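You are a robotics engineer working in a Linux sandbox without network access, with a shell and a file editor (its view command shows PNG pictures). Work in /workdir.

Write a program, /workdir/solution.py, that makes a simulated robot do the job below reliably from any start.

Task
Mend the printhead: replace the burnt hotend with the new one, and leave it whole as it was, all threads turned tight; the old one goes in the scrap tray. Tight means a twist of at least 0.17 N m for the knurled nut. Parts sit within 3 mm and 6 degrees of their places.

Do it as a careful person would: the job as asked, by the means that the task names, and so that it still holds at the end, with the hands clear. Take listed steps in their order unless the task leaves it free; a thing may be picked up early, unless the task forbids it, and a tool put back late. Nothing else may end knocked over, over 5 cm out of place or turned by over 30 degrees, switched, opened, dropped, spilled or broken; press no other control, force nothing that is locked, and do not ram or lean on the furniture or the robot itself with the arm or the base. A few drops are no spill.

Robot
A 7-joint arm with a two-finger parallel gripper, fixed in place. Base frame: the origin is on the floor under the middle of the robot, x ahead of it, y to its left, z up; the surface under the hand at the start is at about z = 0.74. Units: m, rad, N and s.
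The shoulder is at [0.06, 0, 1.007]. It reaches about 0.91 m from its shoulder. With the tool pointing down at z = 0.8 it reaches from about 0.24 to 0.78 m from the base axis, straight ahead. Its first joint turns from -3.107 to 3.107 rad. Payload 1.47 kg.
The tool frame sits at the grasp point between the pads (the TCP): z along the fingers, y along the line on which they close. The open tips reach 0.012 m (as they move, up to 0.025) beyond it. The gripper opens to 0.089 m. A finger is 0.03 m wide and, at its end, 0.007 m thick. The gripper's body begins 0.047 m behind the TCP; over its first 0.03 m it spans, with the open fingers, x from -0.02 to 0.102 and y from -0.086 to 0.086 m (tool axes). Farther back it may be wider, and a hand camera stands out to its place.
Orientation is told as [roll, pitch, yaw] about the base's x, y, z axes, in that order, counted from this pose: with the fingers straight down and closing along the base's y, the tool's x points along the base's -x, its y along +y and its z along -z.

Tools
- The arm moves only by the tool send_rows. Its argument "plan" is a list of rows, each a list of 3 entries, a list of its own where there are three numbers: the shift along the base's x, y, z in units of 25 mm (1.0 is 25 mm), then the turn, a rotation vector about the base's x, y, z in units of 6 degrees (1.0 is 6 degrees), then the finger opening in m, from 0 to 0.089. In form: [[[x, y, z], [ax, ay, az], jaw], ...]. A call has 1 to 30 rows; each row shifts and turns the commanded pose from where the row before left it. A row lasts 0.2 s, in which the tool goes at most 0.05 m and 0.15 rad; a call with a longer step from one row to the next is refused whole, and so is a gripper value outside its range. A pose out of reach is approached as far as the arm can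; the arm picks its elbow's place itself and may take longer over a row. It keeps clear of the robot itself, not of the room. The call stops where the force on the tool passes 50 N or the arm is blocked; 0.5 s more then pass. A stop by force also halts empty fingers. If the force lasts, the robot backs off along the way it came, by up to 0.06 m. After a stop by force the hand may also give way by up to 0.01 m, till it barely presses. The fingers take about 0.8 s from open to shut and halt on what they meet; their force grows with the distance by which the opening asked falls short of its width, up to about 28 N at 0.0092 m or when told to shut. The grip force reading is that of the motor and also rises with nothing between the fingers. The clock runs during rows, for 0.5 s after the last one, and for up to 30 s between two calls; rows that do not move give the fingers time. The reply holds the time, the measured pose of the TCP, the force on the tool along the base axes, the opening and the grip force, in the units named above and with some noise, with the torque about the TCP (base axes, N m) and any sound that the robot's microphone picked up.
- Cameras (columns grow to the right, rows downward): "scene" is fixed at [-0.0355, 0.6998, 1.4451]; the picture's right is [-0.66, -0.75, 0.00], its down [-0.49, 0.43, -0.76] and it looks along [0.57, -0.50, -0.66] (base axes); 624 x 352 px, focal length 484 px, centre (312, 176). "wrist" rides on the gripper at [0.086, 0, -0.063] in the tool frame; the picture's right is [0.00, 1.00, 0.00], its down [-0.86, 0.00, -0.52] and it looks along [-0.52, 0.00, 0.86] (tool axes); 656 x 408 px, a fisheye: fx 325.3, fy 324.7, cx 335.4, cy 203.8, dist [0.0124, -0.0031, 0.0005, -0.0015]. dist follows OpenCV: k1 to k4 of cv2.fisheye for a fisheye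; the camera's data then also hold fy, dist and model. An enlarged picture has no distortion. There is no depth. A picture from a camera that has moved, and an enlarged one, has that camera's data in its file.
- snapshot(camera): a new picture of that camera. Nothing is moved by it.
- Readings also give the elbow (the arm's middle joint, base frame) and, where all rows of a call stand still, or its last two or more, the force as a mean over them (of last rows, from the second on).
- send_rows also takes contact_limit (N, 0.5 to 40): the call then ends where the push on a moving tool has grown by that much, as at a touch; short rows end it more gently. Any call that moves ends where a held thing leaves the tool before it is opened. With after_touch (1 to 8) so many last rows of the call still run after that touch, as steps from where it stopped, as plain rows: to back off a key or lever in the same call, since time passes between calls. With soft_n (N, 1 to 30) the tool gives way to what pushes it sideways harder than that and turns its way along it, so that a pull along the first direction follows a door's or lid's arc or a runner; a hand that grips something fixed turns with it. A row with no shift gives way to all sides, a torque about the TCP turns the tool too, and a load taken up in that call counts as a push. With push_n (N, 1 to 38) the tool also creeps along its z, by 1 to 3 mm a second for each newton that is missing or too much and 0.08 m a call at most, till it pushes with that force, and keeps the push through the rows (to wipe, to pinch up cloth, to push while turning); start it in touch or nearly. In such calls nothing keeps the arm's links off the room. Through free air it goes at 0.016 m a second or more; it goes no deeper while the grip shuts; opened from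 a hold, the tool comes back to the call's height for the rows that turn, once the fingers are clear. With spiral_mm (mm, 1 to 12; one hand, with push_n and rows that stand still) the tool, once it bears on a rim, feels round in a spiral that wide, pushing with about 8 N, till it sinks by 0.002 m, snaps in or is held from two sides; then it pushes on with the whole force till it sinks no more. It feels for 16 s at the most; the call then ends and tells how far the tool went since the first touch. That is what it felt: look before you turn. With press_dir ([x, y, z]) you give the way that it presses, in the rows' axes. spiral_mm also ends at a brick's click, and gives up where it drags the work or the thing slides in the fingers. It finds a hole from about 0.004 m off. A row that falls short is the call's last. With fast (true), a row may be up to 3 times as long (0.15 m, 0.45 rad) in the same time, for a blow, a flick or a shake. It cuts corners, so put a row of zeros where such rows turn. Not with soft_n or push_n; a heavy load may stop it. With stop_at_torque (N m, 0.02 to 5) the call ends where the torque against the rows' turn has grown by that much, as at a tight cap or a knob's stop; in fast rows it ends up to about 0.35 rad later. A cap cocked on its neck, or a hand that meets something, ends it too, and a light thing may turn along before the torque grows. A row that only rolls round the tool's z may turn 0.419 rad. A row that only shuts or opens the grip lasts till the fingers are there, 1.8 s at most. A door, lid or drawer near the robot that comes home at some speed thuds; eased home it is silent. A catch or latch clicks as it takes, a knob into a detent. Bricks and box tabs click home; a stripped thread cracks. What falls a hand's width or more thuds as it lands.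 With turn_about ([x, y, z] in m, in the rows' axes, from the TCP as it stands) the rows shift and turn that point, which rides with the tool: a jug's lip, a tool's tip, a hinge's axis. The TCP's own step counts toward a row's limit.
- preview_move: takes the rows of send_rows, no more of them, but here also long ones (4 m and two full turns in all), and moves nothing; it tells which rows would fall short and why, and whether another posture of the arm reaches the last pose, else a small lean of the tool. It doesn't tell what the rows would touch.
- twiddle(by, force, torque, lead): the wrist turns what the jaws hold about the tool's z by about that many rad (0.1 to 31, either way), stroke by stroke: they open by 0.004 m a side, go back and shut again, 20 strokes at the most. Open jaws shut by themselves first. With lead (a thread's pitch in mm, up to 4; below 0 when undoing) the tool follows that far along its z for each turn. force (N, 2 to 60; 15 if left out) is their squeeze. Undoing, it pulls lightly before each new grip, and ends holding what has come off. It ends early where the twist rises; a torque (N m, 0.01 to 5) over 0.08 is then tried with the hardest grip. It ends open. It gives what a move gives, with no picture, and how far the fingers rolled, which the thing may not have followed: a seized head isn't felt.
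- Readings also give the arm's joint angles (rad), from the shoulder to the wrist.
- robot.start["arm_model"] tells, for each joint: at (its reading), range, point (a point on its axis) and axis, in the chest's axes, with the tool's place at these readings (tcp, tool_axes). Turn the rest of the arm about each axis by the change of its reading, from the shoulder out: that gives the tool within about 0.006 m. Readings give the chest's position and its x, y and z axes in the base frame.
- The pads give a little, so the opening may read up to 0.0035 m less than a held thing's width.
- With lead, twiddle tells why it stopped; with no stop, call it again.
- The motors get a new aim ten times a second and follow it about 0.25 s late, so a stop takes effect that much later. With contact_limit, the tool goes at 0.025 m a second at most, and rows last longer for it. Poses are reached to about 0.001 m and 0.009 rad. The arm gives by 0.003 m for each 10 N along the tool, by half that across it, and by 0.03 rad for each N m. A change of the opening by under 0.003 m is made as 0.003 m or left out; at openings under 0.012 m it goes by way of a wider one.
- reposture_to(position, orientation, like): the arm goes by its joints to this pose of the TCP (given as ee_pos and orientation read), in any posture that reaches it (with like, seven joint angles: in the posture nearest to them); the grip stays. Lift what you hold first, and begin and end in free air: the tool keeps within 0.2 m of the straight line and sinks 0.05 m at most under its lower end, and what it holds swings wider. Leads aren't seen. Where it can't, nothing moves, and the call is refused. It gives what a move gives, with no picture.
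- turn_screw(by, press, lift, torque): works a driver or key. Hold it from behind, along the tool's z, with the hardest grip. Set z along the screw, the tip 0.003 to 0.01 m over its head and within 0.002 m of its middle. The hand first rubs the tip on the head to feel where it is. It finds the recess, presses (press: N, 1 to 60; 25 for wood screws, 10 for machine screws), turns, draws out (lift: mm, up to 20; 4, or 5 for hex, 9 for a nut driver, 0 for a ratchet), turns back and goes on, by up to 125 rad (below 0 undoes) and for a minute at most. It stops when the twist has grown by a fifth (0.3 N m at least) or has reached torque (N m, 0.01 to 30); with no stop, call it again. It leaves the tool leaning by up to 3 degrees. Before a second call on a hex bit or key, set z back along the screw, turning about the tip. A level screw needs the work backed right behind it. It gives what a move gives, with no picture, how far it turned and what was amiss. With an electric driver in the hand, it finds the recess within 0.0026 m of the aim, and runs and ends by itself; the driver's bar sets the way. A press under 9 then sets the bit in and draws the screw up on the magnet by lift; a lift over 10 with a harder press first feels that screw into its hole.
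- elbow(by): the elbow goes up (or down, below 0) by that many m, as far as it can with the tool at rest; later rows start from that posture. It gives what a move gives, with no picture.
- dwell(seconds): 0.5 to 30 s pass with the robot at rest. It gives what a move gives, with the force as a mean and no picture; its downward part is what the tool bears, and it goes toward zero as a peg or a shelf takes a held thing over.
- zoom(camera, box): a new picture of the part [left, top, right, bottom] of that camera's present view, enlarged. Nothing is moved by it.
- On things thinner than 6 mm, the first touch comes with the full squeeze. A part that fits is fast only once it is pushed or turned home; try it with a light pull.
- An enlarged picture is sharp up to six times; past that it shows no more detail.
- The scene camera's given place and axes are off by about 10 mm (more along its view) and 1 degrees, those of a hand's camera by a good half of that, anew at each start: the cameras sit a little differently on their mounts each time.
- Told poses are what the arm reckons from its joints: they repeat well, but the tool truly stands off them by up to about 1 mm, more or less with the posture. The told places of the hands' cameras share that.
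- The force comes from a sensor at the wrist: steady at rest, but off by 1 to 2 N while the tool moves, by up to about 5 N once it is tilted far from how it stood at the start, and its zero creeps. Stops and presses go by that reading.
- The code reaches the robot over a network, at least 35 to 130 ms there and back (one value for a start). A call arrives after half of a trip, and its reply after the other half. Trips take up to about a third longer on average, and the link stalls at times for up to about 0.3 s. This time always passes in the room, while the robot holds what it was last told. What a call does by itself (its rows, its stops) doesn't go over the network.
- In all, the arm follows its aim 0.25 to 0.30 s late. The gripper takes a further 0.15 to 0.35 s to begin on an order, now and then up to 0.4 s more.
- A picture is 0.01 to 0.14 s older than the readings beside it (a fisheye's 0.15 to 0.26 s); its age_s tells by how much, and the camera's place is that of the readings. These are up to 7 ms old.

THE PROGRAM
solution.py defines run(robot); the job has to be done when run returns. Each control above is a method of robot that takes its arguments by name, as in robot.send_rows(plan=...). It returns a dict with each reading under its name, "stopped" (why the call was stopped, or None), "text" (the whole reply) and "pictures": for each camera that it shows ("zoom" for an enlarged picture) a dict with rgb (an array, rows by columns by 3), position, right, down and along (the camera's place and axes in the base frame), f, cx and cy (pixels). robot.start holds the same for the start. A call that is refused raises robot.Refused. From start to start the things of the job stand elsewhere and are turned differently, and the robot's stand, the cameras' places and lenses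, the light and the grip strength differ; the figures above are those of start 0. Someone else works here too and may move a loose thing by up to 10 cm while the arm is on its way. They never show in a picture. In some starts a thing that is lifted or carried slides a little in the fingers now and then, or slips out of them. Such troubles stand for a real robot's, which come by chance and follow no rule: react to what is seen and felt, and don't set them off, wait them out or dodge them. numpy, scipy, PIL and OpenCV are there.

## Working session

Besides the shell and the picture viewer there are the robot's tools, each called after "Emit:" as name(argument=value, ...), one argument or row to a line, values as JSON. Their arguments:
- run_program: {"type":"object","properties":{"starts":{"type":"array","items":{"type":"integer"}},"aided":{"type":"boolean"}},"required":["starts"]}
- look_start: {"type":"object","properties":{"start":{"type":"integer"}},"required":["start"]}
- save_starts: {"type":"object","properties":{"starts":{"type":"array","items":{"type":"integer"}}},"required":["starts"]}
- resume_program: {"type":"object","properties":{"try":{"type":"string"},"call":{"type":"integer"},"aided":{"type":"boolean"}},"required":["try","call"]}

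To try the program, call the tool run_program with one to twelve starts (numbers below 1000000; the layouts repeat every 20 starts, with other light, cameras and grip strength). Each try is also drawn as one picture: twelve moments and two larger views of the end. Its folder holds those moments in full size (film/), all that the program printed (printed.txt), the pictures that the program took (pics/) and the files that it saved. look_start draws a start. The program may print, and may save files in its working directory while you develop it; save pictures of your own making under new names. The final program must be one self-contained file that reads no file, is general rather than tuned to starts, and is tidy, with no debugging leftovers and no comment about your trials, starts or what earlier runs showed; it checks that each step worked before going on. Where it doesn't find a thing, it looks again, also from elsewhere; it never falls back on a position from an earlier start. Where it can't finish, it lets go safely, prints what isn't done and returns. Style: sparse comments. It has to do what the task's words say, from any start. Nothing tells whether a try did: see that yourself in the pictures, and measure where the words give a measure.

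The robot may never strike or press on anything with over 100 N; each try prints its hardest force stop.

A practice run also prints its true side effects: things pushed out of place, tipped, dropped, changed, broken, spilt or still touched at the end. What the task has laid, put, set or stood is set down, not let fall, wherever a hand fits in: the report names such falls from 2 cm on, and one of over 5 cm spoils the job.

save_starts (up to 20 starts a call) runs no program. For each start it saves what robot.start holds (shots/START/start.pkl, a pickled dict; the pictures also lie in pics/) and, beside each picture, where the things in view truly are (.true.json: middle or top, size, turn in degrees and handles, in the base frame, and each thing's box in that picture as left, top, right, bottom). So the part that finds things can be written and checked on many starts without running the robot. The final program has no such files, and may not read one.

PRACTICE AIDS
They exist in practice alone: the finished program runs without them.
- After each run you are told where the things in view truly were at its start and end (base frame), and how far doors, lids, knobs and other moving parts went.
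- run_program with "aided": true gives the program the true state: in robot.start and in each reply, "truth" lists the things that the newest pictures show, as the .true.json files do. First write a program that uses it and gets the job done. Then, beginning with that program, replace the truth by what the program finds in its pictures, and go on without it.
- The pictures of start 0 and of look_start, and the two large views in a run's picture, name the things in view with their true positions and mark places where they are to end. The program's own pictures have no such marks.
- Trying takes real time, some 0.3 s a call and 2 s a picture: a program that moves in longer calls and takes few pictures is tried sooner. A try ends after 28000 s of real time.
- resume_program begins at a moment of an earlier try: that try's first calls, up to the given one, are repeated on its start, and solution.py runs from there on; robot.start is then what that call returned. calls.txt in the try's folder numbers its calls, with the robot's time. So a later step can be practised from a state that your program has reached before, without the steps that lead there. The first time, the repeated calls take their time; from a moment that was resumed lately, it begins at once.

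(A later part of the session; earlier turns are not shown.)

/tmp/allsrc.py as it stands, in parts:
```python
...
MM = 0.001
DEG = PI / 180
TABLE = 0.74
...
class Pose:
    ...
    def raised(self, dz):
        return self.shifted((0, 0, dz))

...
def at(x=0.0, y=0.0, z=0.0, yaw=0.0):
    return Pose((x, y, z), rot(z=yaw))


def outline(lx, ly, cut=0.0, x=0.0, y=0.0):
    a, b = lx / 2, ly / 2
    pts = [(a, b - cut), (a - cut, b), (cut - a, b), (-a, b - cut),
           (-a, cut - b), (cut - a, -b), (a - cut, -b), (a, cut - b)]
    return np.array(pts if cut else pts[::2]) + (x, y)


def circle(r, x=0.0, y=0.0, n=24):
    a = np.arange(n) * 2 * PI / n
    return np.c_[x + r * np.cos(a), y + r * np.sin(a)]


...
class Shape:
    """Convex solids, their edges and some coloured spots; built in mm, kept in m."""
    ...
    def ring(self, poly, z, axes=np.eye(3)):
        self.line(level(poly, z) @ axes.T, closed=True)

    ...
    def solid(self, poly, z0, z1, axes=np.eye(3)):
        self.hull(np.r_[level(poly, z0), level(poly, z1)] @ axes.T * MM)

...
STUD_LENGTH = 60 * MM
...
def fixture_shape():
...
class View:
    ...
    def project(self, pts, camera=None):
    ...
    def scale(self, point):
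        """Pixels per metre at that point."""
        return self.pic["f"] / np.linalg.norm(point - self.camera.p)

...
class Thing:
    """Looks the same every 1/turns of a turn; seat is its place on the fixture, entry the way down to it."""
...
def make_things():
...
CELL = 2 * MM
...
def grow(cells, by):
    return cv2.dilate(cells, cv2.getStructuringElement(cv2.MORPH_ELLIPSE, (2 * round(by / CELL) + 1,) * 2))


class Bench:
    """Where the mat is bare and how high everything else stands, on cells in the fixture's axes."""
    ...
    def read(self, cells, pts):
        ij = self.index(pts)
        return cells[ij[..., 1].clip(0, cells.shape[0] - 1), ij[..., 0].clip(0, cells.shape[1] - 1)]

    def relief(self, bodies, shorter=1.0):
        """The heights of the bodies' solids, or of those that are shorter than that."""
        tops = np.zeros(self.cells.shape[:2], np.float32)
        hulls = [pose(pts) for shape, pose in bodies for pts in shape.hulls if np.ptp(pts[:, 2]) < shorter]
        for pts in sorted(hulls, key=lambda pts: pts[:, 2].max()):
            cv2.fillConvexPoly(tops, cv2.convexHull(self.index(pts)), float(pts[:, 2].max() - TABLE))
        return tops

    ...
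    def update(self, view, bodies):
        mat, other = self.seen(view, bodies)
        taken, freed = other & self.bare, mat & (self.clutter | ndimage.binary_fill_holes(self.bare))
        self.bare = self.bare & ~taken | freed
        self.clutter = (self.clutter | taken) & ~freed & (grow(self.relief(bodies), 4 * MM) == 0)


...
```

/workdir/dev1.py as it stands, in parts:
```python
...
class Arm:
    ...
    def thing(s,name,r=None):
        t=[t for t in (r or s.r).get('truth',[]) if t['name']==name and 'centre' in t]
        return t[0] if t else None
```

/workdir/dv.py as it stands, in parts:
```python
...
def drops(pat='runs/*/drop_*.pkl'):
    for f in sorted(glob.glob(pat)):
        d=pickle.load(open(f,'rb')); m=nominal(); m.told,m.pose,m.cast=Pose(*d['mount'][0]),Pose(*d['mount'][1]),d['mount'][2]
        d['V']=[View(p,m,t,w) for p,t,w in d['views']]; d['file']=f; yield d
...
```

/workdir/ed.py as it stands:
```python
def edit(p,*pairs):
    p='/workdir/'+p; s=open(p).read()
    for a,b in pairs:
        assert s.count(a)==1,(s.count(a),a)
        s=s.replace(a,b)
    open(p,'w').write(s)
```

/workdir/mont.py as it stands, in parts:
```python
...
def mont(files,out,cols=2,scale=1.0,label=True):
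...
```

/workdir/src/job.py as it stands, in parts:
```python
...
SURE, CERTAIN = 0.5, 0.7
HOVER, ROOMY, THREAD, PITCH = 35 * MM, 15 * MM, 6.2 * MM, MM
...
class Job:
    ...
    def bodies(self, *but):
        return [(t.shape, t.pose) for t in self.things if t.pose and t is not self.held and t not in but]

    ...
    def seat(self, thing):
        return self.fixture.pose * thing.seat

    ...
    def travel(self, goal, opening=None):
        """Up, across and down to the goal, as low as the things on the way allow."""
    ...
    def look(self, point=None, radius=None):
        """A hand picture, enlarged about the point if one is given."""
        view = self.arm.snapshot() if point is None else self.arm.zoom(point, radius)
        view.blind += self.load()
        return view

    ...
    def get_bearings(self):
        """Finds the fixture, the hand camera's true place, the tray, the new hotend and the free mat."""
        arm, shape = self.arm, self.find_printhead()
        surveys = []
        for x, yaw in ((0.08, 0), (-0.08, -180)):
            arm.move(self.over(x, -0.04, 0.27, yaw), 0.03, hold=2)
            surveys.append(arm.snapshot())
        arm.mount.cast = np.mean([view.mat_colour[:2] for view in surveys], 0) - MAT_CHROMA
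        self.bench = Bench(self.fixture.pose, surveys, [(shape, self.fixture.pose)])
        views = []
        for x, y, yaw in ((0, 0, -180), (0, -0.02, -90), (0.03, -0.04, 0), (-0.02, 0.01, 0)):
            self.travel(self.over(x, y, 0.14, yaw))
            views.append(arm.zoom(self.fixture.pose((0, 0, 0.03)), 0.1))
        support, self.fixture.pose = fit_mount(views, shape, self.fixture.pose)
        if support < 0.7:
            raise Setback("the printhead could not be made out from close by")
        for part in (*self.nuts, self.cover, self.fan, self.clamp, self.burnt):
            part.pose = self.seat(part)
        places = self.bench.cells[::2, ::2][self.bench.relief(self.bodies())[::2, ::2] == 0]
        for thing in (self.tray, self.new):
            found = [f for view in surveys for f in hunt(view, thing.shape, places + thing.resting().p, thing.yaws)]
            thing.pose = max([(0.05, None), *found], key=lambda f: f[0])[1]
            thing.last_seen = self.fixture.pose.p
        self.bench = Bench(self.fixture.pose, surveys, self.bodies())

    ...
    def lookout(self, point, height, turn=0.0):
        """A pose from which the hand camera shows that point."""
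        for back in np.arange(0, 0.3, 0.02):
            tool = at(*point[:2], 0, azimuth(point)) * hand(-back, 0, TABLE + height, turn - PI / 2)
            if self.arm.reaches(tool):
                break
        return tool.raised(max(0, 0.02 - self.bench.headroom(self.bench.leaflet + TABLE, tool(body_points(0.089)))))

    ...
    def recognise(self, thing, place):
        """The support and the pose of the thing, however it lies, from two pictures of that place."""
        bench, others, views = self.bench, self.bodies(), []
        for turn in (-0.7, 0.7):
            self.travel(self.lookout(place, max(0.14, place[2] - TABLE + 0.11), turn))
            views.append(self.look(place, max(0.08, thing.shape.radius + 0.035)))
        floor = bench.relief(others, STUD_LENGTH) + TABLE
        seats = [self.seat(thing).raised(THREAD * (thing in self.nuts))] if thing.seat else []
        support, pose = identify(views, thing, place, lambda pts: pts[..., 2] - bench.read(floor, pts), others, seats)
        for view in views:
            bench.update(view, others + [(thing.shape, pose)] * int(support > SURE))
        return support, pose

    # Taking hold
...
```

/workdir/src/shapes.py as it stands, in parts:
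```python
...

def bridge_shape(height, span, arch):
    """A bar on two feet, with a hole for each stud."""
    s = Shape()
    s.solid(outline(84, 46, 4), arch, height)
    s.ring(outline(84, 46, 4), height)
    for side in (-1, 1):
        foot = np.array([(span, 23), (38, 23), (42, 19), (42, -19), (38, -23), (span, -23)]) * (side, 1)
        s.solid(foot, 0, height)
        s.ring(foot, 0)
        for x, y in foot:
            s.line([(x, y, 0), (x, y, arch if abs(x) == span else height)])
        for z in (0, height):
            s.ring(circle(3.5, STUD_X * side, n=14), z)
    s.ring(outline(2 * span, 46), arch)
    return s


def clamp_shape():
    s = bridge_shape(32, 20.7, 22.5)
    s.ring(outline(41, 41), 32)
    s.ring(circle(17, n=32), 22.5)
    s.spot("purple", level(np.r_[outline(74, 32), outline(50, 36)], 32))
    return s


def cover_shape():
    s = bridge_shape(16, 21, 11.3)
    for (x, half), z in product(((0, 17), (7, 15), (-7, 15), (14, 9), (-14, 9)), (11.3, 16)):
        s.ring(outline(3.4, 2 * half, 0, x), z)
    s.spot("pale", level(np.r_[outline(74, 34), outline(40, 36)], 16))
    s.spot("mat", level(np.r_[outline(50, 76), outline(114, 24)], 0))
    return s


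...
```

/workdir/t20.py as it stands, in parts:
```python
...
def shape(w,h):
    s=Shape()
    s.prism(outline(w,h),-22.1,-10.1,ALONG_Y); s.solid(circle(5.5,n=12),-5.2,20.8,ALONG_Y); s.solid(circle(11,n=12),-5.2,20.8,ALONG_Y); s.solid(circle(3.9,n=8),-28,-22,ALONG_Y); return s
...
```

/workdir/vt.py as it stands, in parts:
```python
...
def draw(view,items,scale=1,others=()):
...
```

```bash
cd /workdir && cat dev.py drop.py e8.py full.py dv.py t19.py vt.py
```

```text
# ---- dev hooks
import pickle, time, traceback, os
np.set_printoptions(precision=4, suppress=True, linewidth=200)
LOG = []
def log(*a):
    with open('log.txt', 'a') as f: print(*a, file=f)
class Spy:
    def __init__(s, robot, n=0): s.r = robot; s.start = robot.start; s.Refused = robot.Refused; s.n = n; s.truth = {}
    def __getattr__(s, name):
        f = getattr(s.r, name)
        def g(**kw):
            try: r = f(**kw)
            except s.r.Refused as e:
                log('REFUSED', name, str(e)[:200]); raise
            s.n += 1
            for t in r.get('truth') or []:
                if 'centre' in t: s.truth[t['name']] = t
            s.last_truth = r.get('truth') or getattr(s, 'last_truth', None)
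            if 'ee_pos' in r:
                ex = [l[:110] for l in r['text'].split('\n') if l.split(':')[0] not in ('time','ee_pos','orientation','ft_force','ft_torque','gripper_width','grasp_force','joint angles','elbow','chest position','chest axes',"joints allow a turn about the tool's z of",'mean force')]
                a = {k: v for k, v in kw.items() if k != 'plan'}
                if 'plan' in kw: a['n'] = len(kw['plan']); a['d'] = (np.sum([p[0] for p in kw['plan']], 0) * 25).round(1).tolist()
                ex += [(t['centre'][2], t['yaw']) for t in r.get('truth') or [] if name == 'twiddle' and 'nut' in t['name']]
                log(f"  {s.n} {name if name != 'send_rows' else ''} {a} t{r['time']}", *[str(r[k]).replace(' ', '') for k in ('ee_pos', 'orientation', 'ft_force', 'gripper_width', 'grasp_force')], r['ft_torque'][2], 'j3,7', r['joint angles'][2], r['joint angles'][6], ex or '')
            return r
        return g
def mm(p): return (np.array(p) * 1e3).round(1).tolist()
def show(p): return None if p is None else f"{mm(p.p)} yaw {p.yaw / DEG:.1f} tilt {p.tilt / DEG:.1f}"
JOB = None
_support = View.support
def support(view, shape, pose, others=()):
    s = _support(view, shape, pose, others)
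    name = next((t.name for t in JOB.things if t.shape is shape), 'head')
    log(f"    fit#{JOB.robot.n} {name}{' (held)' if JOB.held and JOB.held.shape is shape else ''} support {s:.2f} colour {view.colour_score(shape, pose)[0] if shape.spots else 0:.2f} {show(pose)}", 'fx', show(JOB.fixture.pose.inv * pose))
    pickle.dump(dict(key=[*view.pic['position'], view.pic['cx'], view.pic['cy'], view.pic['f']], n=JOB.robot.n, name=name, held=bool(JOB.held and JOB.held.shape is shape), pose=(pose.p, pose.R), tcp=view.tool.p, w=JOB.arm.width, s=s, told=(view.mount.told.p, view.mount.told.R), mount=(view.mount.pose.p, view.mount.pose.R), cast=view.mount.cast,
                     others=[(next(t.name for t in JOB.things if t.shape is sh), po.p, po.R) for sh, po in others]), open('fits.pkl', 'ab'))
    return s
View.support = support
def _note(cls):
    def init(self, msg): Exception.__init__(self, msg); log('!!', cls.__name__, msg); 'slipped' in str(msg) or EVENTS.append(str(msg)[:45])
    cls.__init__ = init
_note(Setback); _note(Unfinished)
def pk(p): return None if p is None else (p.p, p.R)
def up(p): return None if p is None else Pose(*p)
def save(job, tag):
    a = job.arm; b = job.bench
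    st = dict(n=job.robot.n, told=pk(a.mount.told), mount=pk(a.mount.pose), cast=a.mount.cast, aim=pk(a.aim), jaw=a.jaw, lens=a.lens.pic, shoulder=a.shoulder, now={k: v for k, v in a.now.items() if k != 'pictures'},
              poses=[pk(t.pose) for t in job.things], seats=[pk(t.seat) for t in job.things], bench=(pk(b.frame), b.bare, b.clutter, b.leaflet.astype(np.float16)),
              last=[t.last_seen for t in job.things], held=job.held and job.things.index(job.held), in_hand=pk(job.in_hand), grip=job.held and job.held.grips.index(job.grip))
    pickle.dump(st, open(f'state_{tag}.pkl', 'wb')); log('== saved', tag, 'call', job.robot.n)
def restore(robot, path):
    global JOB
    st = pickle.load(open(path, 'rb')); spy = Spy(robot, st['n'])
    spy.start = dict(st['now'], pictures=dict(wrist=st['lens']), arm_model=dict(point=[0, np.zeros(3)]))
    JOB = job = globals().get("_Job", Job)(spy); a = job.arm
    a.mount.told, a.mount.pose, a.mount.cast, a.aim, a.jaw, a.shoulder = up(st['told']), up(st['mount']), st['cast'], up(st['aim']), st['jaw'], st['shoulder']
    for t, p, q in zip(job.things, st['poses'], st['seats']): t.pose, t.seat = up(p), up(q)
    b = job.bench = Bench.__new__(Bench); b.frame = up(st['bench'][0]); b.bare, b.clutter, b.leaflet = st['bench'][1], st['bench'][2], st['bench'][3].astype(float)
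    v, u = np.mgrid[0:0.64:CELL, 0:0.92:CELL]; b.cells = b.frame(np.stack([u, v, 0 * u], -1))
    if st['held']: job.held = job.things[st['held']]; job.grip = job.held.grips[st['grip']]
    for t, p in zip(job.things, st.get('last', [])): t.last_seen = p
    job.in_hand = up(st['in_hand'])
    return job
def fresh(robot):
    global JOB
    JOB = Job(Spy(robot)); return JOB
def mapimg(job, name):
    b = job.bench; h = b.heights(job.bodies()) - TABLE
    im = np.dstack([b.bare * 160, (h * 3000).clip(0, 255), b.clutter * 255]).astype(np.uint8)[::-1]
    cv2.imwrite(name, im)
EVENTS = []; NREC = [0]
NAMES = {'nut': 'knurled nut', 'fan cover': 'grey fan cover', 'fan': 'black fan', 'clamp': 'purple clamp'}
_identify = identify
def identify(views, thing, place, drop, others, seats):
    global support
    View.support = _support; t0 = time.time()
    s, pose = _identify(views, thing, place, drop, others, seats)
    View.support = support
    job = JOB; found = pose; pose = pose or Pose(place); m = pose(thing.shape.middle)
    c = [x for x in getattr(job.robot, 'last_truth', None) or [] if x['name'] == NAMES.get(thing.name, thing.name) and 'centre' in x]
    c = min(c, key=lambda x: np.linalg.norm(np.array(x['centre']) - m)) if c else None
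    err = np.abs(m - c['centre']).max() * 1e3 if c else -1
    log('IDENTIFY', thing.name, f'{s:.2f}', 'fx', show(job.fixture.pose.inv * pose), 'truth', c and (mm(job.fixture.pose.inv(c['centre'])), c['tilt']), f'err {err:.1f} {time.time() - t0:.0f}s')
    EVENTS.append(f"[{s:.2f} e{err:.0f} t{pose.tilt / DEG:.0f}/{c and c['tilt']}]")
    a = job.arm
    pickle.dump(dict(name=thing.name, last=place, truth=c, views=[(x.pic, x.tool.p, a.width) for x in views[:1] + views], mount=(pk(a.mount.told), pk(a.mount.pose), a.mount.cast), poses=[pk(x.pose) for x in job.things], idx=job.things.index(thing), frame=pk(job.bench.frame)), open(f'drop_{NREC[0]:02d}.pkl', 'wb')); NREC[0] += 1
    return s, found
class Dropper:
    """dev only: lets go of the held thing after so many rows"""
    def __init__(s, robot): s.r = robot; s.start = robot.start; s.Refused = robot.Refused; s.rows = None; s.extra = 0
    def __getattr__(s, name): return getattr(s.r, name)
    def send_rows(s, plan, **kw):
        if s.rows is None or not JOB.held or kw or len(plan) < 4: return s.r.send_rows(plan=plan, **kw)
        if s.rows >= len(plan) + 2:
            s.rows -= len(plan) + 2; return s.r.send_rows(plan=plan, **kw)
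        k, s.rows = s.rows, None
        plan = plan + [[[0, 0, 0], [0, 0, 0], 0.0]] * 6
        w = min(0.089, JOB.arm.width + 0.008)
        plan = [[a, b, w if i >= k else 0.0] for i, (a, b, _) in enumerate(plan[:k + 4])][:30]
        r = s.r.send_rows(plan=plan)
        JOB.arm.jaw = w
        log('DROP', JOB.held.name, 'row', k, mm(JOB.fixture.pose.inv((JOB.arm.pose * JOB.in_hand).p)))
        r['stopped'] = 'the held thing left the tool'; return r
# forced drops during the real steps
ARGS=open('/workdir/seed.txt').read().split(); SEED,SRC=int(ARGS[0]),ARGS[1]
def run(robot):
    D=Dropper(robot); job=restore(D,f'/workdir/runs/{SRC}/state_{ARGS[2]}.pkl'); rng=np.random.default_rng(SEED)
    T=dict(nut=job.nuts[0],nut1=job.nuts[1],cover=job.cover,fan=job.fan,clamp=job.clamp,new=job.new,burnt=job.burnt)
    for item in ARGS[3:]:
        step,name,count=item.split(':'); t=T[name]; EVENTS.clear(); left=[int(count)]
        def arm_drop():
            if left[0]>0 and job.grip.use=='seat': left[0]-=1; D.rows=int(rng.integers(3,26))
        D.on_pick=arm_drop
        try:
            log('=====',item)
            job.persist(getattr(job,step),t)
            D.rows=None
        except Exception as e:
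            log(traceback.format_exc()); print(item,*EVENTS,repr(e)); return
        print(item,*EVENTS)
_pick=Job.pick
def pick(job,thing):
    _pick(job,thing); EVENTS.append(job.grip.use[0]) if job.grip.use!='seat' else None; job.robot.r.on_pick()
Job.pick=pick
_run, _Job, _persist = run, Job, Job.persist
def Job(robot):
    global JOB
    JOB = _Job(robot); return JOB
COUNT = [0]
def persist(job, step, *args):
    log('=====', step.__name__, *[a.name for a in args])
    r = _persist(job, step, *args)
    COUNT[0] += 1; save(JOB, str(COUNT[0]))
    if COUNT[0] in (1, 6): mapimg(JOB, f'map{COUNT[0]}.png')
    return r
_Job.persist = persist
def run(robot):
    try: _run(Spy(robot))
    except Exception:
        log(traceback.format_exc()); print(traceback.format_exc()[-600:])
from fitview import *
def drops(pat='runs/*/drop_*.pkl'):
    for f in sorted(glob.glob(pat)):
        d=pickle.load(open(f,'rb')); m=nominal(); m.told,m.pose,m.cast=Pose(*d['mount'][0]),Pose(*d['mount'][1]),d['mount'][2]
        d['V']=[View(p,m,t,w) for p,t,w in d['views']]; d['file']=f; yield d
if __name__=='__main__':
    ims=[]
    for d in drops(sys.argv[1]):
        if not d['ok'] or d['file'][-6:-4] in sys.argv[2:]:
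            im=d['V'][1].rgb[90:-90,90:-90,::-1].copy(); cv2.putText(im,d['file'][5:8]+d['file'][-7:-4]+' '+d['name'],(4,16),0,0.6,(0,255,255),1); ims.append(im)
    mont(ims,'/tmp/m.png',4,0.85)
from dv import *
def setup(d):
    job=Job.__new__(Job); job.nuts,job.cover,job.fan,job.clamp,job.burnt,job.new,job.tray=make_things()
    job.fixture=Thing('fixture',fixture_shape(),1); job.things=[job.fixture,*job.nuts,job.cover,job.fan,job.clamp,job.burnt,job.new,job.tray]; job.held=None
    for t,p in zip(job.things,d['poses']): t.pose=p and Pose(*p)
    st=pickle.load(open(f"/workdir/runs/{d['src']}/state_7.pkl",'rb'))
    b=job.bench=Bench.__new__(Bench); b.frame=Pose(*st['bench'][0]); b.bare,b.clutter,b.leaflet=st['bench'][1],st['bench'][2],st['bench'][3].astype(float)
    v,u=np.mgrid[0:0.64:CELL,0:0.92:CELL]; b.cells=b.frame(np.stack([u,v,0*u],-1))
    t=job.things[d['idx']]; t.pose=None
    return job,t
def one(f):
    d=next(drops(f)); job,t=setup(d); c=np.array(d['truth']['centre']); t0=time.time()
    G=job.guesses(t,d['V'][:1]); e=[round(np.linalg.norm((g(t.shape.middle)-c)[:2])*1e3) for g in G]
    place=min((g(t.shape.middle) for g in G),key=lambda p:np.linalg.norm(p-c)) if G and min(e)<35 else c
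    V=d['V'][1:]; s,pose=job.identify(V,t,place)
    err=(pose(t.shape.middle)-c)*1e3; bad=np.abs(err).max()>2.5 or abs(pose.tilt/DEG-d['truth']['tilt'])>6 or s<0.6 or not e or e[0]>25
    c2=V[0].project(c).astype(int); h=int(V[0].scale(c)*(t.shape.radius+.012)); k=140/h
    im=draw(V[0],[(t.shape,pose)],k,job.bodies()); x,y=(c2*k).astype(int); im=im[max(0,y-140):y+140,max(0,x-140):x+140].copy(); cv2.putText(im,f[5:8]+f[-7:-4],(4,16),0,.6,(0,255,255),2)
    return bad,f"{f[5:8]}{f[-7:-4]} {t.name} guess{e} s{s:.2f} err{err.round().astype(int).tolist()} tilt {pose.tilt/DEG:.0f}/{d['truth']['tilt']} {time.time()-t0:.0f}s",im,d['truth']['tilt']>3
if __name__=='__main__':
    F=sorted(f for p in sys.argv[1:] for f in glob.glob(p))
    with multiprocessing.Pool(2) as P: R=P.map(one,F)
    for bad,l,im,odd in R:
        if bad or len(R)<12: print('BAD' if bad else 'ok ',l)
    print(len(R),'cases',sum(r[0] for r in R),'bad; odd ok:',[r[1].split(' s')[1][:4] for r in R if r[3] and not r[0]], 'max time',max(int(r[1].split()[-1][:-1]) for r in R))
    ims=[r[2] for r in R if r[0]]
    if ims: mont(ims,'/tmp/m.png',5,1)
import pickle,sys,os,json,glob,time
MODS=['head','geometry','shapes','vision','things','bench','arm','job']
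src=''.join(open(f'/workdir/src/{n}.py').read()+'\n\n' for n in MODS if os.path.exists(f'/workdir/src/{n}.py'))
open('/tmp/allsrc.py','w').write(src)
exec(compile(src,'/tmp/allsrc.py','exec'))
from mont import mont
np.set_printoptions(precision=4,suppress=True,linewidth=200)
ax=np.array([-0.5171,0,0.8559]); ax/=np.linalg.norm(ax)
M0=np.array([[0,1,0],np.cross(ax,[0,1,0]),ax]).T
def nominal(): return Mount(dict(position=[0.086,0,-0.063],right=M0[:,0],down=M0[:,1],along=M0[:,2]),Pose())
def load(path,mount=None):
    mount=mount or nominal(); d=pickle.load(open(path,'rb')); out={}
    for k,s in d.items():
        out[k]=View(s['pic'],mount,s['ee'],s['w']) if abs(s['pic']['position'][2]-s['ee'][2])<0.12 else View(s['pic']); out[k].truth=s.get('truth')
    return out,mount
def draw(view,items,scale=1,others=()):
    im=cv2.resize(view.rgb[...,::-1],None,fx=scale,fy=scale,interpolation=cv2.INTER_CUBIC).copy()
    for i,(sh,po) in enumerate(items):
        m=view.match(sh,po,[x for j,x in enumerate(items) if j!=i]+list(others),4.0)
        if m:
            near=max(1.3,.35*MM*view.scale(po.p))
            for p,o,c in zip(view.project(po(m[0])),m[2],m[3]):
                cv2.circle(im,tuple(np.round(((p+0.5)*scale-0.5)*8).astype(int)),7,(0,255,0) if abs(o)<near and c>0.25 else (0,0,255),-1,cv2.LINE_AA,3)
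    return im
def rect(view,pose,z,half=(70,60),ppm=6,plane='xy'):
    a=(np.arange(-half[0]*ppm,half[0]*ppm)+.5)/ppm; b=-(np.arange(-half[1]*ppm,half[1]*ppm)+.5)/ppm
    A,B=np.meshgrid(a,b); Z=np.full_like(A,z)
    P=np.stack({'xy':[A,B,Z],'xz':[A,Z,B],'yz':[Z,A,B]}[plane],-1)*MM
    im=cv2.remap(view.rgb[...,::-1].copy(),view.project(pose(P)).astype(np.float32),None,cv2.INTER_CUBIC)
    o=im.copy()
    for x in range(-half[0]//10*10,half[0]+1,10):
        X=(x+half[0])*ppm; cv2.line(o,(X,0),(X,9999),(0,255,255),1)
    for y in range(-half[1]//10*10,half[1]+1,10):
        Y=(half[1]-y)*ppm; cv2.line(o,(0,Y),(9999,Y),(0,255,255),1)
    return cv2.addWeighted(im,0.7,o,0.3,0)
def truth(s):
    d={}
    for f in glob.glob(f'/workdir/shots/{s}/pics/*.true.json'):
        for t in json.load(open(f))['things']:
            if 'centre' in t: d[t['name']]=t
    for f in glob.glob(f'/workdir/runs/007_start{s}/shots.pkl'):
        for k,x in pickle.load(open(f,'rb')).items():
            if k in('s1','s2'):
                for t in x['truth']:
                    if 'centre' in t: d.setdefault(t['name'],t)
    c=d.get('grey fan cover') or d['purple clamp']; d['F']=at(*c['centre'][:2],.74,c['yaw']*DEG); return d
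```

```bash
cd /workdir && ls runs/030*/ | head -40; grep -E "IDENTIFY|DROP|Setback|setback" runs/030*/log.txt | cut -c1-220 | head -40
```

```text
calls.txt
drop_00.pkl
drop_01.pkl
drop_02.pkl
drop_03.pkl
drop_04.pkl
drop_05.pkl
drop_06.pkl
drop_07.pkl
drop_08.pkl
drop_09.pkl
drop_10.pkl
drop_11.pkl
drop_12.pkl
drop_13.pkl
drop_14.pkl
drop_15.pkl
drop_16.pkl
drop_17.pkl
drop_18.pkl
drop_19.pkl
drop_20.pkl
drop_21.pkl
drop_22.pkl
drop_23.pkl
drop_24.pkl
drop_25.pkl
drop_26.pkl
drop_27.pkl
drop_28.pkl
drop_29.pkl
drop_30.pkl
drop_31.pkl
drop_32.pkl
drop_33.pkl
film
film.png
fits.pkl
log.txt
pics
DROP fan row 3 [-0.8, 0.1, 84.9]
!! Setback the fan slipped out of the fingers
IDENTIFY fan 0.91 fx [-77.3, 19.6, 4.5] yaw 162.1 tilt 10.9 truth ([-78.5, 19.5, 13.0], 12) err 1.1 6s
DROP clamp row 5 [1.1, -0.4, 24.0]
!! Setback the clamp slipped out of the fingers
IDENTIFY clamp 0.95 fx [0.3, 0.1, 17.2] yaw 0.4 tilt 0.4 truth ([0.6, -0.1, 34.0], 0) err 0.8 15s
DROP clamp row 0 [-0.1, -0.8, 85.6]
!! Setback the clamp slipped out of the fingers
IDENTIFY clamp 0.68 fx [-46.6, 0.6, 52.1] yaw 179.9 tilt 153.0 truth ([-39.4, 0.7, 39.0], 27) err 1.2 16s
IDENTIFY clamp 0.71 fx [-46.7, 0.6, 52.2] yaw -180.0 tilt 152.8 truth ([-39.4, 0.7, 39.0], 27) err 1.1 14s
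DROP burnt hotend row 3 [0.8, -8.3, 97.5]
!! Setback the burnt hotend slipped out of the fingers
IDENTIFY burnt hotend 0.59 fx [-101.7, -94.0, 25.6] yaw 1.0 tilt 20.7 truth ([-97.9, -86.6, 11.0], 105) err 14.5 5s
IDENTIFY burnt hotend 0.00 fx [-30.0, -124.0, 8.0] yaw 90.3 tilt 0.0 truth ([-97.9, -86.6, 11.0], 105) err 67.6 5s
IDENTIFY burnt hotend 0.00 fx [170.0, 56.0, 8.0] yaw 90.3 tilt 0.0 truth ([-97.9, -86.6, 11.0], 105) err 268.6 4s
IDENTIFY burnt hotend 0.00 fx [32.0, -232.0, 8.0] yaw 90.3 tilt 0.0 truth ([-97.9, -86.6, 11.0], 105) err 146.1 4s
IDENTIFY burnt hotend 0.00 fx [-208.0, 36.0, 12.0] yaw 90.3 tilt 0.0 truth ([-97.9, -86.6, 11.0], 105) err 123.2 4s
IDENTIFY burnt hotend 0.00 fx [-200.0, 72.0, 12.0] yaw 90.3 tilt 0.0 truth ([-97.9, -86.6, 11.0], 105) err 159.2 4s
IDENTIFY burnt hotend 0.00 fx [-122.0, 0.0, 8.0] yaw 90.3 tilt 0.0 truth ([-97.9, -86.6, 11.0], 105) err 86.8 4s
IDENTIFY burnt hotend 0.00 fx [-240.0, 20.0, 12.0] yaw 90.3 tilt 0.0 truth ([-97.9, -86.6, 11.0], 105) err 141.6 4s
IDENTIFY burnt hotend 0.00 fx [-108.0, 106.0, 8.0] yaw 90.3 tilt 0.0 truth ([-97.9, -86.6, 11.0], 105) err 192.7 5s
IDENTIFY burnt hotend 0.00 fx [-86.0, 78.0, 8.0] yaw 90.3 tilt 0.0 truth ([-97.9, -86.6, 11.0], 105) err 164.6 4s
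IDENTIFY burnt hotend 0.51 fx [-101.6, -96.8, 25.5] yaw -6.4 tilt 6.0 truth ([-97.9, -86.6, 11.0], 105) err 14.5 4s
IDENTIFY burnt hotend 0.00 fx [-80.0, -232.0, 8.0] yaw 90.3 tilt 0.0 truth ([-97.9, -86.6, 11.0], 105) err 145.5 4s
!! Setback the burnt hotend was not found
IDENTIFY burnt hotend 0.51 fx [-102.0, -92.5, 22.2] yaw -5.2 tilt 8.7 truth ([-97.9, -86.6, 11.0], 105) err 11.2 5s
IDENTIFY burnt hotend 0.59 fx [-102.0, -93.5, 25.4] yaw 2.1 tilt 22.7 truth ([-97.9, -86.6, 11.0], 105) err 14.4 5s
IDENTIFY burnt hotend 0.00 fx [28.0, -232.0, 8.0] yaw 90.3 tilt 0.0 truth ([-97.9, -86.6, 11.0], 105) err 146.1 4s
!! Setback the arm was stopped on its way: out of reach
IDENTIFY burnt hotend 0.53 fx [-102.2, -98.0, 26.4] yaw -3.8 tilt 11.8 truth ([-97.9, -86.6, 11.0], 105) err 15.3 4s
IDENTIFY burnt hotend 0.54 fx [-101.4, -85.3, 11.0] yaw -0.3 tilt 0.0 truth ([-97.9, -86.6, 11.0], 105) err 3.4 5s
IDENTIFY burnt hotend 0.00 fx [28.0, -234.0, 8.0] yaw 90.3 tilt 0.0 truth ([-97.9, -86.6, 11.0], 105) err 148.1 4s
!! Setback the arm was stopped on its way: out of reach
IDENTIFY burnt hotend 0.00 fx [-92.0, -106.0, 8.0] yaw 90.3 tilt 0.0 truth ([-97.9, -86.6, 11.0], 105) err 19.4 4s
IDENTIFY burnt hotend 0.55 fx [-101.9, -86.6, 11.0] yaw 2.1 tilt 0.0 truth ([-97.9, -86.6, 11.0], 105) err 3.9 5s
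IDENTIFY burnt hotend 0.00 fx [30.0, -232.0, 8.0] yaw 90.3 tilt 0.0 truth ([-97.9, -86.6, 11.0], 105) err 146.1 5s
!! Setback the arm was stopped on its way: out of reach
IDENTIFY burnt hotend 0.56 fx [-101.7, -97.1, 26.6] yaw 0.7 tilt 5.9 truth ([-97.9, -86.6, 11.0], 105) err 15.6 5s
IDENTIFY burnt hotend 0.52 fx [-103.0, -93.7, 26.8] yaw 0.7 tilt 19.6 truth ([-97.9, -86.6, 11.0], 105) err 15.8 5s
IDENTIFY burnt hotend 0.00 fx [30.0, -232.0, 8.0] yaw 90.3 tilt 0.0 truth ([-97.9, -86.6, 11.0], 105) err 146.1 4s
```

```bash
cd /workdir && cat > t19.py <<'EOF'
from dv import *
import multiprocessing
def setup(d):
    job=Job.__new__(Job); job.nuts,job.cover,job.fan,job.clamp,job.burnt,job.new,job.tray=make_things()
    job.fixture=Thing('fixture',fixture_shape(),1); job.things=[job.fixture,*job.nuts,job.cover,job.fan,job.clamp,job.burnt,job.new,job.tray]; job.held=None
    for t,p in zip(job.things,d['poses']): t.pose=p and Pose(*p)
    b=job.bench=Bench.__new__(Bench); b.frame=job.fixture.pose*at(-0.46,-0.3)
    v,u=np.mgrid[0:0.64:CELL,0:0.92:CELL]; b.cells=b.frame(np.stack([u,v,0*u],-1))
    t=job.things[d['idx']]; t.pose=None
    return job,t
def one(f):
    d=next(drops(f)); job,t=setup(d); t0=time.time()
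    if not d['truth']: return None
    c=np.array(d['truth']['centre']); place=np.array(d['last']); V=d['V'][1:]
    near=np.linalg.norm((place-c)[:2])<0.035
    if not near and f[5:8]=='026': place=c+(.008,-.006,0); near=True
    s,pose=job.identify(V,t,place)
    pose=pose or Pose(place)
    err=(pose(t.shape.middle)-c)*1e3
    tilt=d['truth']['tilt']
    wrong=np.abs(err).max()>2.5 or (abs(pose.tilt/DEG-tilt)>6 and not t.rolls)
    bad=(wrong or s<0.7) if near else (s>0.5 and wrong)
    c2=V[0].project(pose(t.shape.middle)).astype(int); h=int(V[0].scale(c)*(t.shape.radius+.012)); k=140/h
    im=draw(V[0],[(t.shape,pose)],k,job.bodies()); x,y=(c2*k).astype(int); im=im[max(0,y-140):y+140,max(0,x-140):x+140].copy()
    if im.size: cv2.putText(im,f[5:8]+f[-7:-4],(4,16),0,.6,(0,255,255),2)
    return bad,f"{f[5:8]}{f[-7:-4]} {t.name} near{int(near)} s{s:.2f} err{err.round().astype(int).tolist()} tilt {pose.tilt/DEG:.0f}/{tilt} {time.time()-t0:.0f}s",im,near,s,wrong
if __name__=='__main__':
    F=sorted(f for p in sys.argv[1:] for f in glob.glob(p))
    with multiprocessing.Pool(2) as P: R=[r for r in P.map(one,F,1) if r]
    for r in R:
        if r[0] or len(R)<12: print('BAD' if r[0] else 'ok ',r[1])
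    print(len(R),'cases',sum(r[0] for r in R),'bad; true:',sorted(round(r[4],2) for r in R if not r[5])[:8],'false:',sorted(round(r[4],2) for r in R if r[5])[-8:], 'max time',max(int(r[1].split()[-1][:-1]) for r in R))
    ims=[r[2] for r in R if r[0] and r[2].size]
    if ims: mont(ims[:15],'/tmp/m.png',5,1)
EOF
python3 - <<'EOF'
from ed import edit
edit('src/job.py',('''        bench, others, views = self.bench, self.bodies(), []
        for turn in (-0.7, 0.7):
            self.travel(self.lookout(place, max(0.14, place[2] - TABLE + 0.11), turn))
            views.append(self.look(place, max(0.08, thing.shape.radius + 0.035)))
        floor = bench.relief(others, STUD_LENGTH) + TABLE
        seats = [self.seat(thing).raised(THREAD * (thing in self.nuts))] if thing.seat else []
        support, pose = identify(views, thing, place, lambda pts: pts[..., 2] - bench.read(floor, pts), others, seats)
        for view in views:
            bench.update(view, others + [(thing.shape, pose)] * int(support > SURE))
        return support, pose
''','''        views = []
        for turn in (-0.7, 0.7):
            self.travel(self.lookout(place, max(0.14, place[2] - TABLE + 0.11), turn))
            views.append(self.look(place, max(0.08, thing.shape.radius + 0.035)))
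        support, pose = self.identify(views, thing, place)
        for view in views:
            self.bench.update(view, self.bodies() + [(thing.shape, pose)] * int(support > SURE))
        return support, pose

    def identify(self, views, thing, place):
        bench, others = self.bench, self.bodies()
        floor = bench.relief(others, STUD_LENGTH) + TABLE
        seats = [self.seat(thing).raised(THREAD * (thing in self.nuts))] if thing.seat else []
        return identify(views, thing, place, lambda pts: pts[..., 2] - bench.read(floor, pts), others, seats)
'''))
EOF
ls runs/02[689]*/drop_*.pkl runs/030*/drop_*.pkl | wc -l; OMP_NUM_THREADS=1 OPENBLAS_NUM_THREADS=1 python3 t19.py 'runs/02[689]*/drop_*.pkl' 'runs/030*/drop_*.pkl'
```

```text
93
BAD 026_00 nut near1 s0.73 err[-1, 0, -3] tilt 180/165 5s
BAD 028_02 fan cover near0 s0.63 err[40, -96, 29] tilt 72/0 17s
BAD 028_03 fan cover near0 s0.56 err[-88, -63, 37] tilt 85/0 16s
BAD 028_07 fan cover near0 s0.64 err[75, -97, 29] tilt 72/0 16s
BAD 028_08 fan cover near0 s0.55 err[-54, -65, 38] tilt 85/0 15s
BAD 028_18 fan near1 s0.48 err[-2, -1, -109] tilt 180/0 6s
BAD 028_21 fan near1 s0.44 err[0, -3, -109] tilt 180/0 6s
BAD 028_26 fan near1 s0.44 err[-1, 14, -106] tilt 180/164 6s
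BAD 029_14 fan cover near0 s0.56 err[53, -118, 35] tilt 72/0 14s
BAD 029_15 fan cover near0 s0.53 err[45, -103, 44] tilt 107/0 15s
BAD 030_02 clamp near1 s0.68 err[0, 0, -1] tilt 153/27 13s
BAD 030_03 clamp near1 s0.71 err[0, 0, -1] tilt 153/27 13s
BAD 030_04 burnt hotend near1 s0.59 err[-7, 4, 15] tilt 21/105 5s
BAD 030_14 burnt hotend near1 s0.51 err[-10, 4, 15] tilt 6/105 4s
BAD 030_16 burnt hotend near1 s0.51 err[-6, 4, 11] tilt 9/105 5s
BAD 030_17 burnt hotend near1 s0.59 err[-7, 4, 14] tilt 23/105 5s
BAD 030_19 burnt hotend near1 s0.53 err[-11, 4, 15] tilt 12/105 5s
BAD 030_20 burnt hotend near1 s0.54 err[1, 3, 0] tilt 0/105 5s
BAD 030_22 burnt hotend near1 s0.00 err[-19, -6, -3] tilt 0/105 5s
BAD 030_23 burnt hotend near1 s0.55 err[0, 4, 0] tilt 0/105 5s
BAD 030_25 burnt hotend near1 s0.56 err[-10, 4, 16] tilt 6/105 4s
BAD 030_26 burnt hotend near1 s0.52 err[-7, 5, 16] tilt 20/105 5s
BAD 030_28 burnt hotend near1 s0.54 err[-11, 4, 15] tilt 12/105 5s
BAD 030_29 burnt hotend near1 s0.64 err[0, 4, 0] tilt 0/105 5s
BAD 030_31 burnt hotend near1 s0.52 err[-8, 3, 14] tilt 7/105 5s
BAD 030_32 burnt hotend near1 s0.54 err[-7, 6, 16] tilt 23/105 5s
93 cases 26 bad; true: [np.float64(0.71), np.float64(0.72), np.float64(0.83), np.float64(0.84), np.float64(0.84), np.float64(0.86), np.float64(0.86), np.float64(0.87)] false: [np.float64(0.59), np.float64(0.59), np.float64(0.63), np.float64(0.64), np.float64(0.64), np.float64(0.68), np.float64(0.71), np.float64(0.73)] max time 17
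```

View /tmp/m.png

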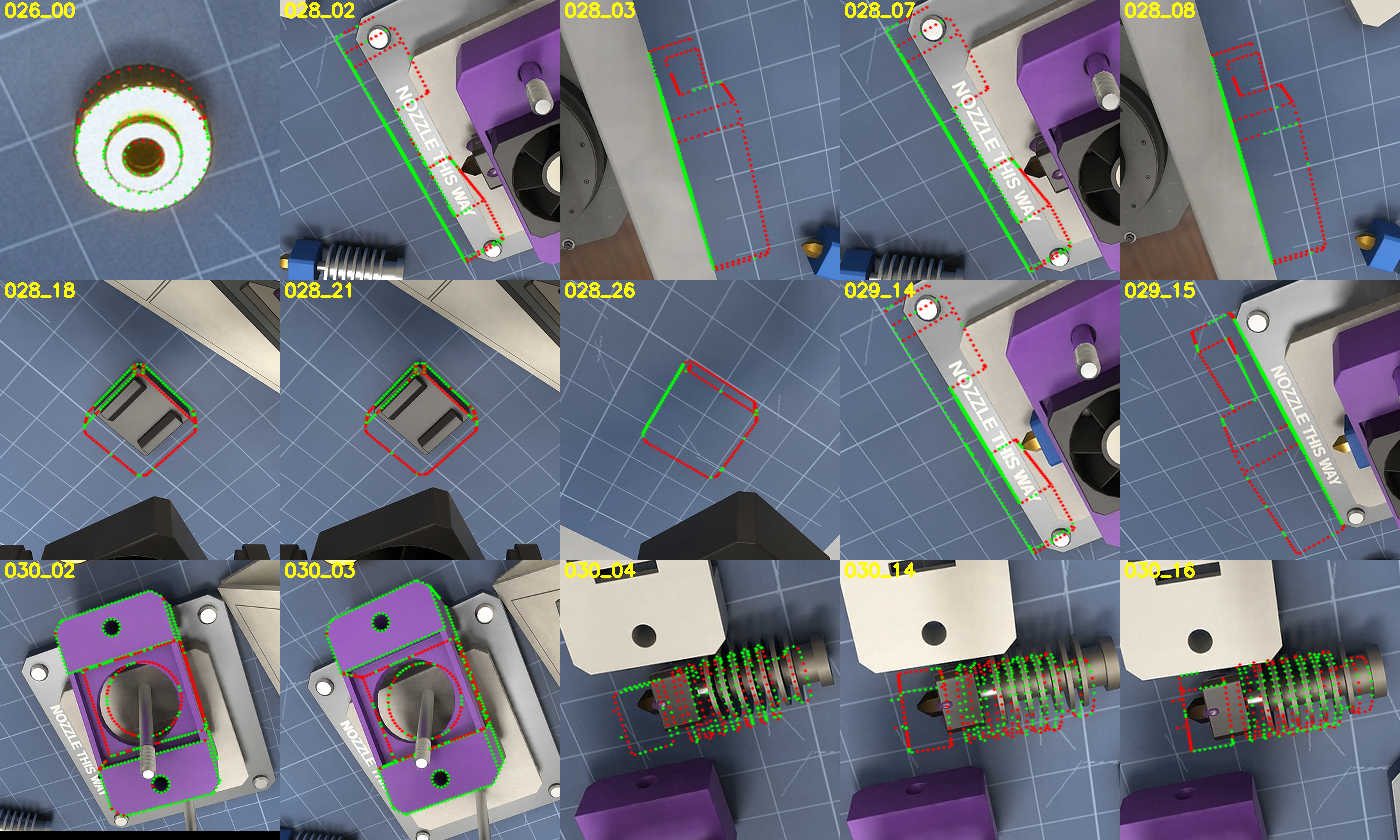

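```bash
cd /workdir && python3 - <<'EOF'
from ed import edit
edit('src/shapes.py',('''def bridge_shape(height, span, arch):
    """A bar on two feet, with a hole for each stud."""
    s = Shape()
    s.solid(outline(84, 46, 4), arch, height)
''','''def bridge_shape(height, span, arch, deck):
    """A bar, solid from arch to deck, on two feet with a hole for each stud."""
    s = Shape()
    s.solid(outline(84, 46, 4), arch, deck)
'''),('''    s = bridge_shape(32, 20.7, 22.5)
    s.ring(outline(41, 41), 32)
    s.ring(circle(17, n=32), 22.5)
''','''    s = bridge_shape(32, 20.7, 22.5, 28)
    for side in (-1, 1):
        s.solid(outline(42, 2.5, 0, 0, 21.75 * side), 22.5, 32)
    for poly, z in ((outline(41, 41), 32), (outline(41, 41), 28), (circle(17, n=32), 28), (circle(17, n=32), 22.5)):
        s.ring(poly, z)
'''),('bridge_shape(16, 21, 11.3)','bridge_shape(16, 21, 11.3, 16)'))
edit('src/job.py',('floor = bench.relief(others, STUD_LENGTH) + TABLE','floor = TABLE - grow(-bench.relief(others, STUD_LENGTH), 4 * MM)'))
EOF
OMP_NUM_THREADS=1 OPENBLAS_NUM_THREADS=1 python3 t19.py 'runs/02[689]*/drop_*.pkl' 'runs/030*/drop_*.pkl' | sed 's/np.float64//g'
```

```text
BAD 026_00 nut near1 s0.73 err[-1, 0, -3] tilt 180/165 5s
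BAD 028_02 fan cover near0 s0.58 err[45, -96, 25] tilt 74/0 15s
BAD 028_03 fan cover near0 s0.56 err[-88, -63, 37] tilt 85/0 15s
BAD 028_07 fan cover near0 s0.58 err[66, -95, 37] tilt 106/0 15s
BAD 028_08 fan cover near0 s0.55 err[-54, -65, 38] tilt 85/0 15s
BAD 028_18 fan near1 s0.48 err[-2, -1, -109] tilt 180/0 6s
BAD 028_21 fan near1 s0.44 err[0, -3, -109] tilt 180/0 7s
BAD 028_26 fan near1 s0.44 err[-1, 14, -106] tilt 180/164 6s
BAD 029_14 fan cover near0 s0.57 err[61, -116, 44] tilt 107/0 15s
BAD 029_15 fan cover near0 s0.51 err[42, -112, 37] tilt 107/0 15s
BAD 030_04 burnt hotend near1 s0.65 err[7, 1, 0] tilt 0/105 5s
BAD 030_20 burnt hotend near1 s0.62 err[0, 3, 0] tilt 0/105 4s
BAD 030_26 burnt hotend near1 s0.63 err[0, 5, 0] tilt 0/105 4s
BAD 030_29 burnt hotend near1 s0.67 err[7, 1, 0] tilt 0/105 5s
BAD 030_32 burnt hotend near1 s0.67 err[7, 1, 0] tilt 0/105 5s
93 cases 15 bad; true: [(0.71), (0.72), (0.83), (0.84), (0.84), (0.86), (0.86), (0.86)] false: [(0.58), (0.58), (0.62), (0.63), (0.65), (0.67), (0.67), (0.73)] max time 17
```

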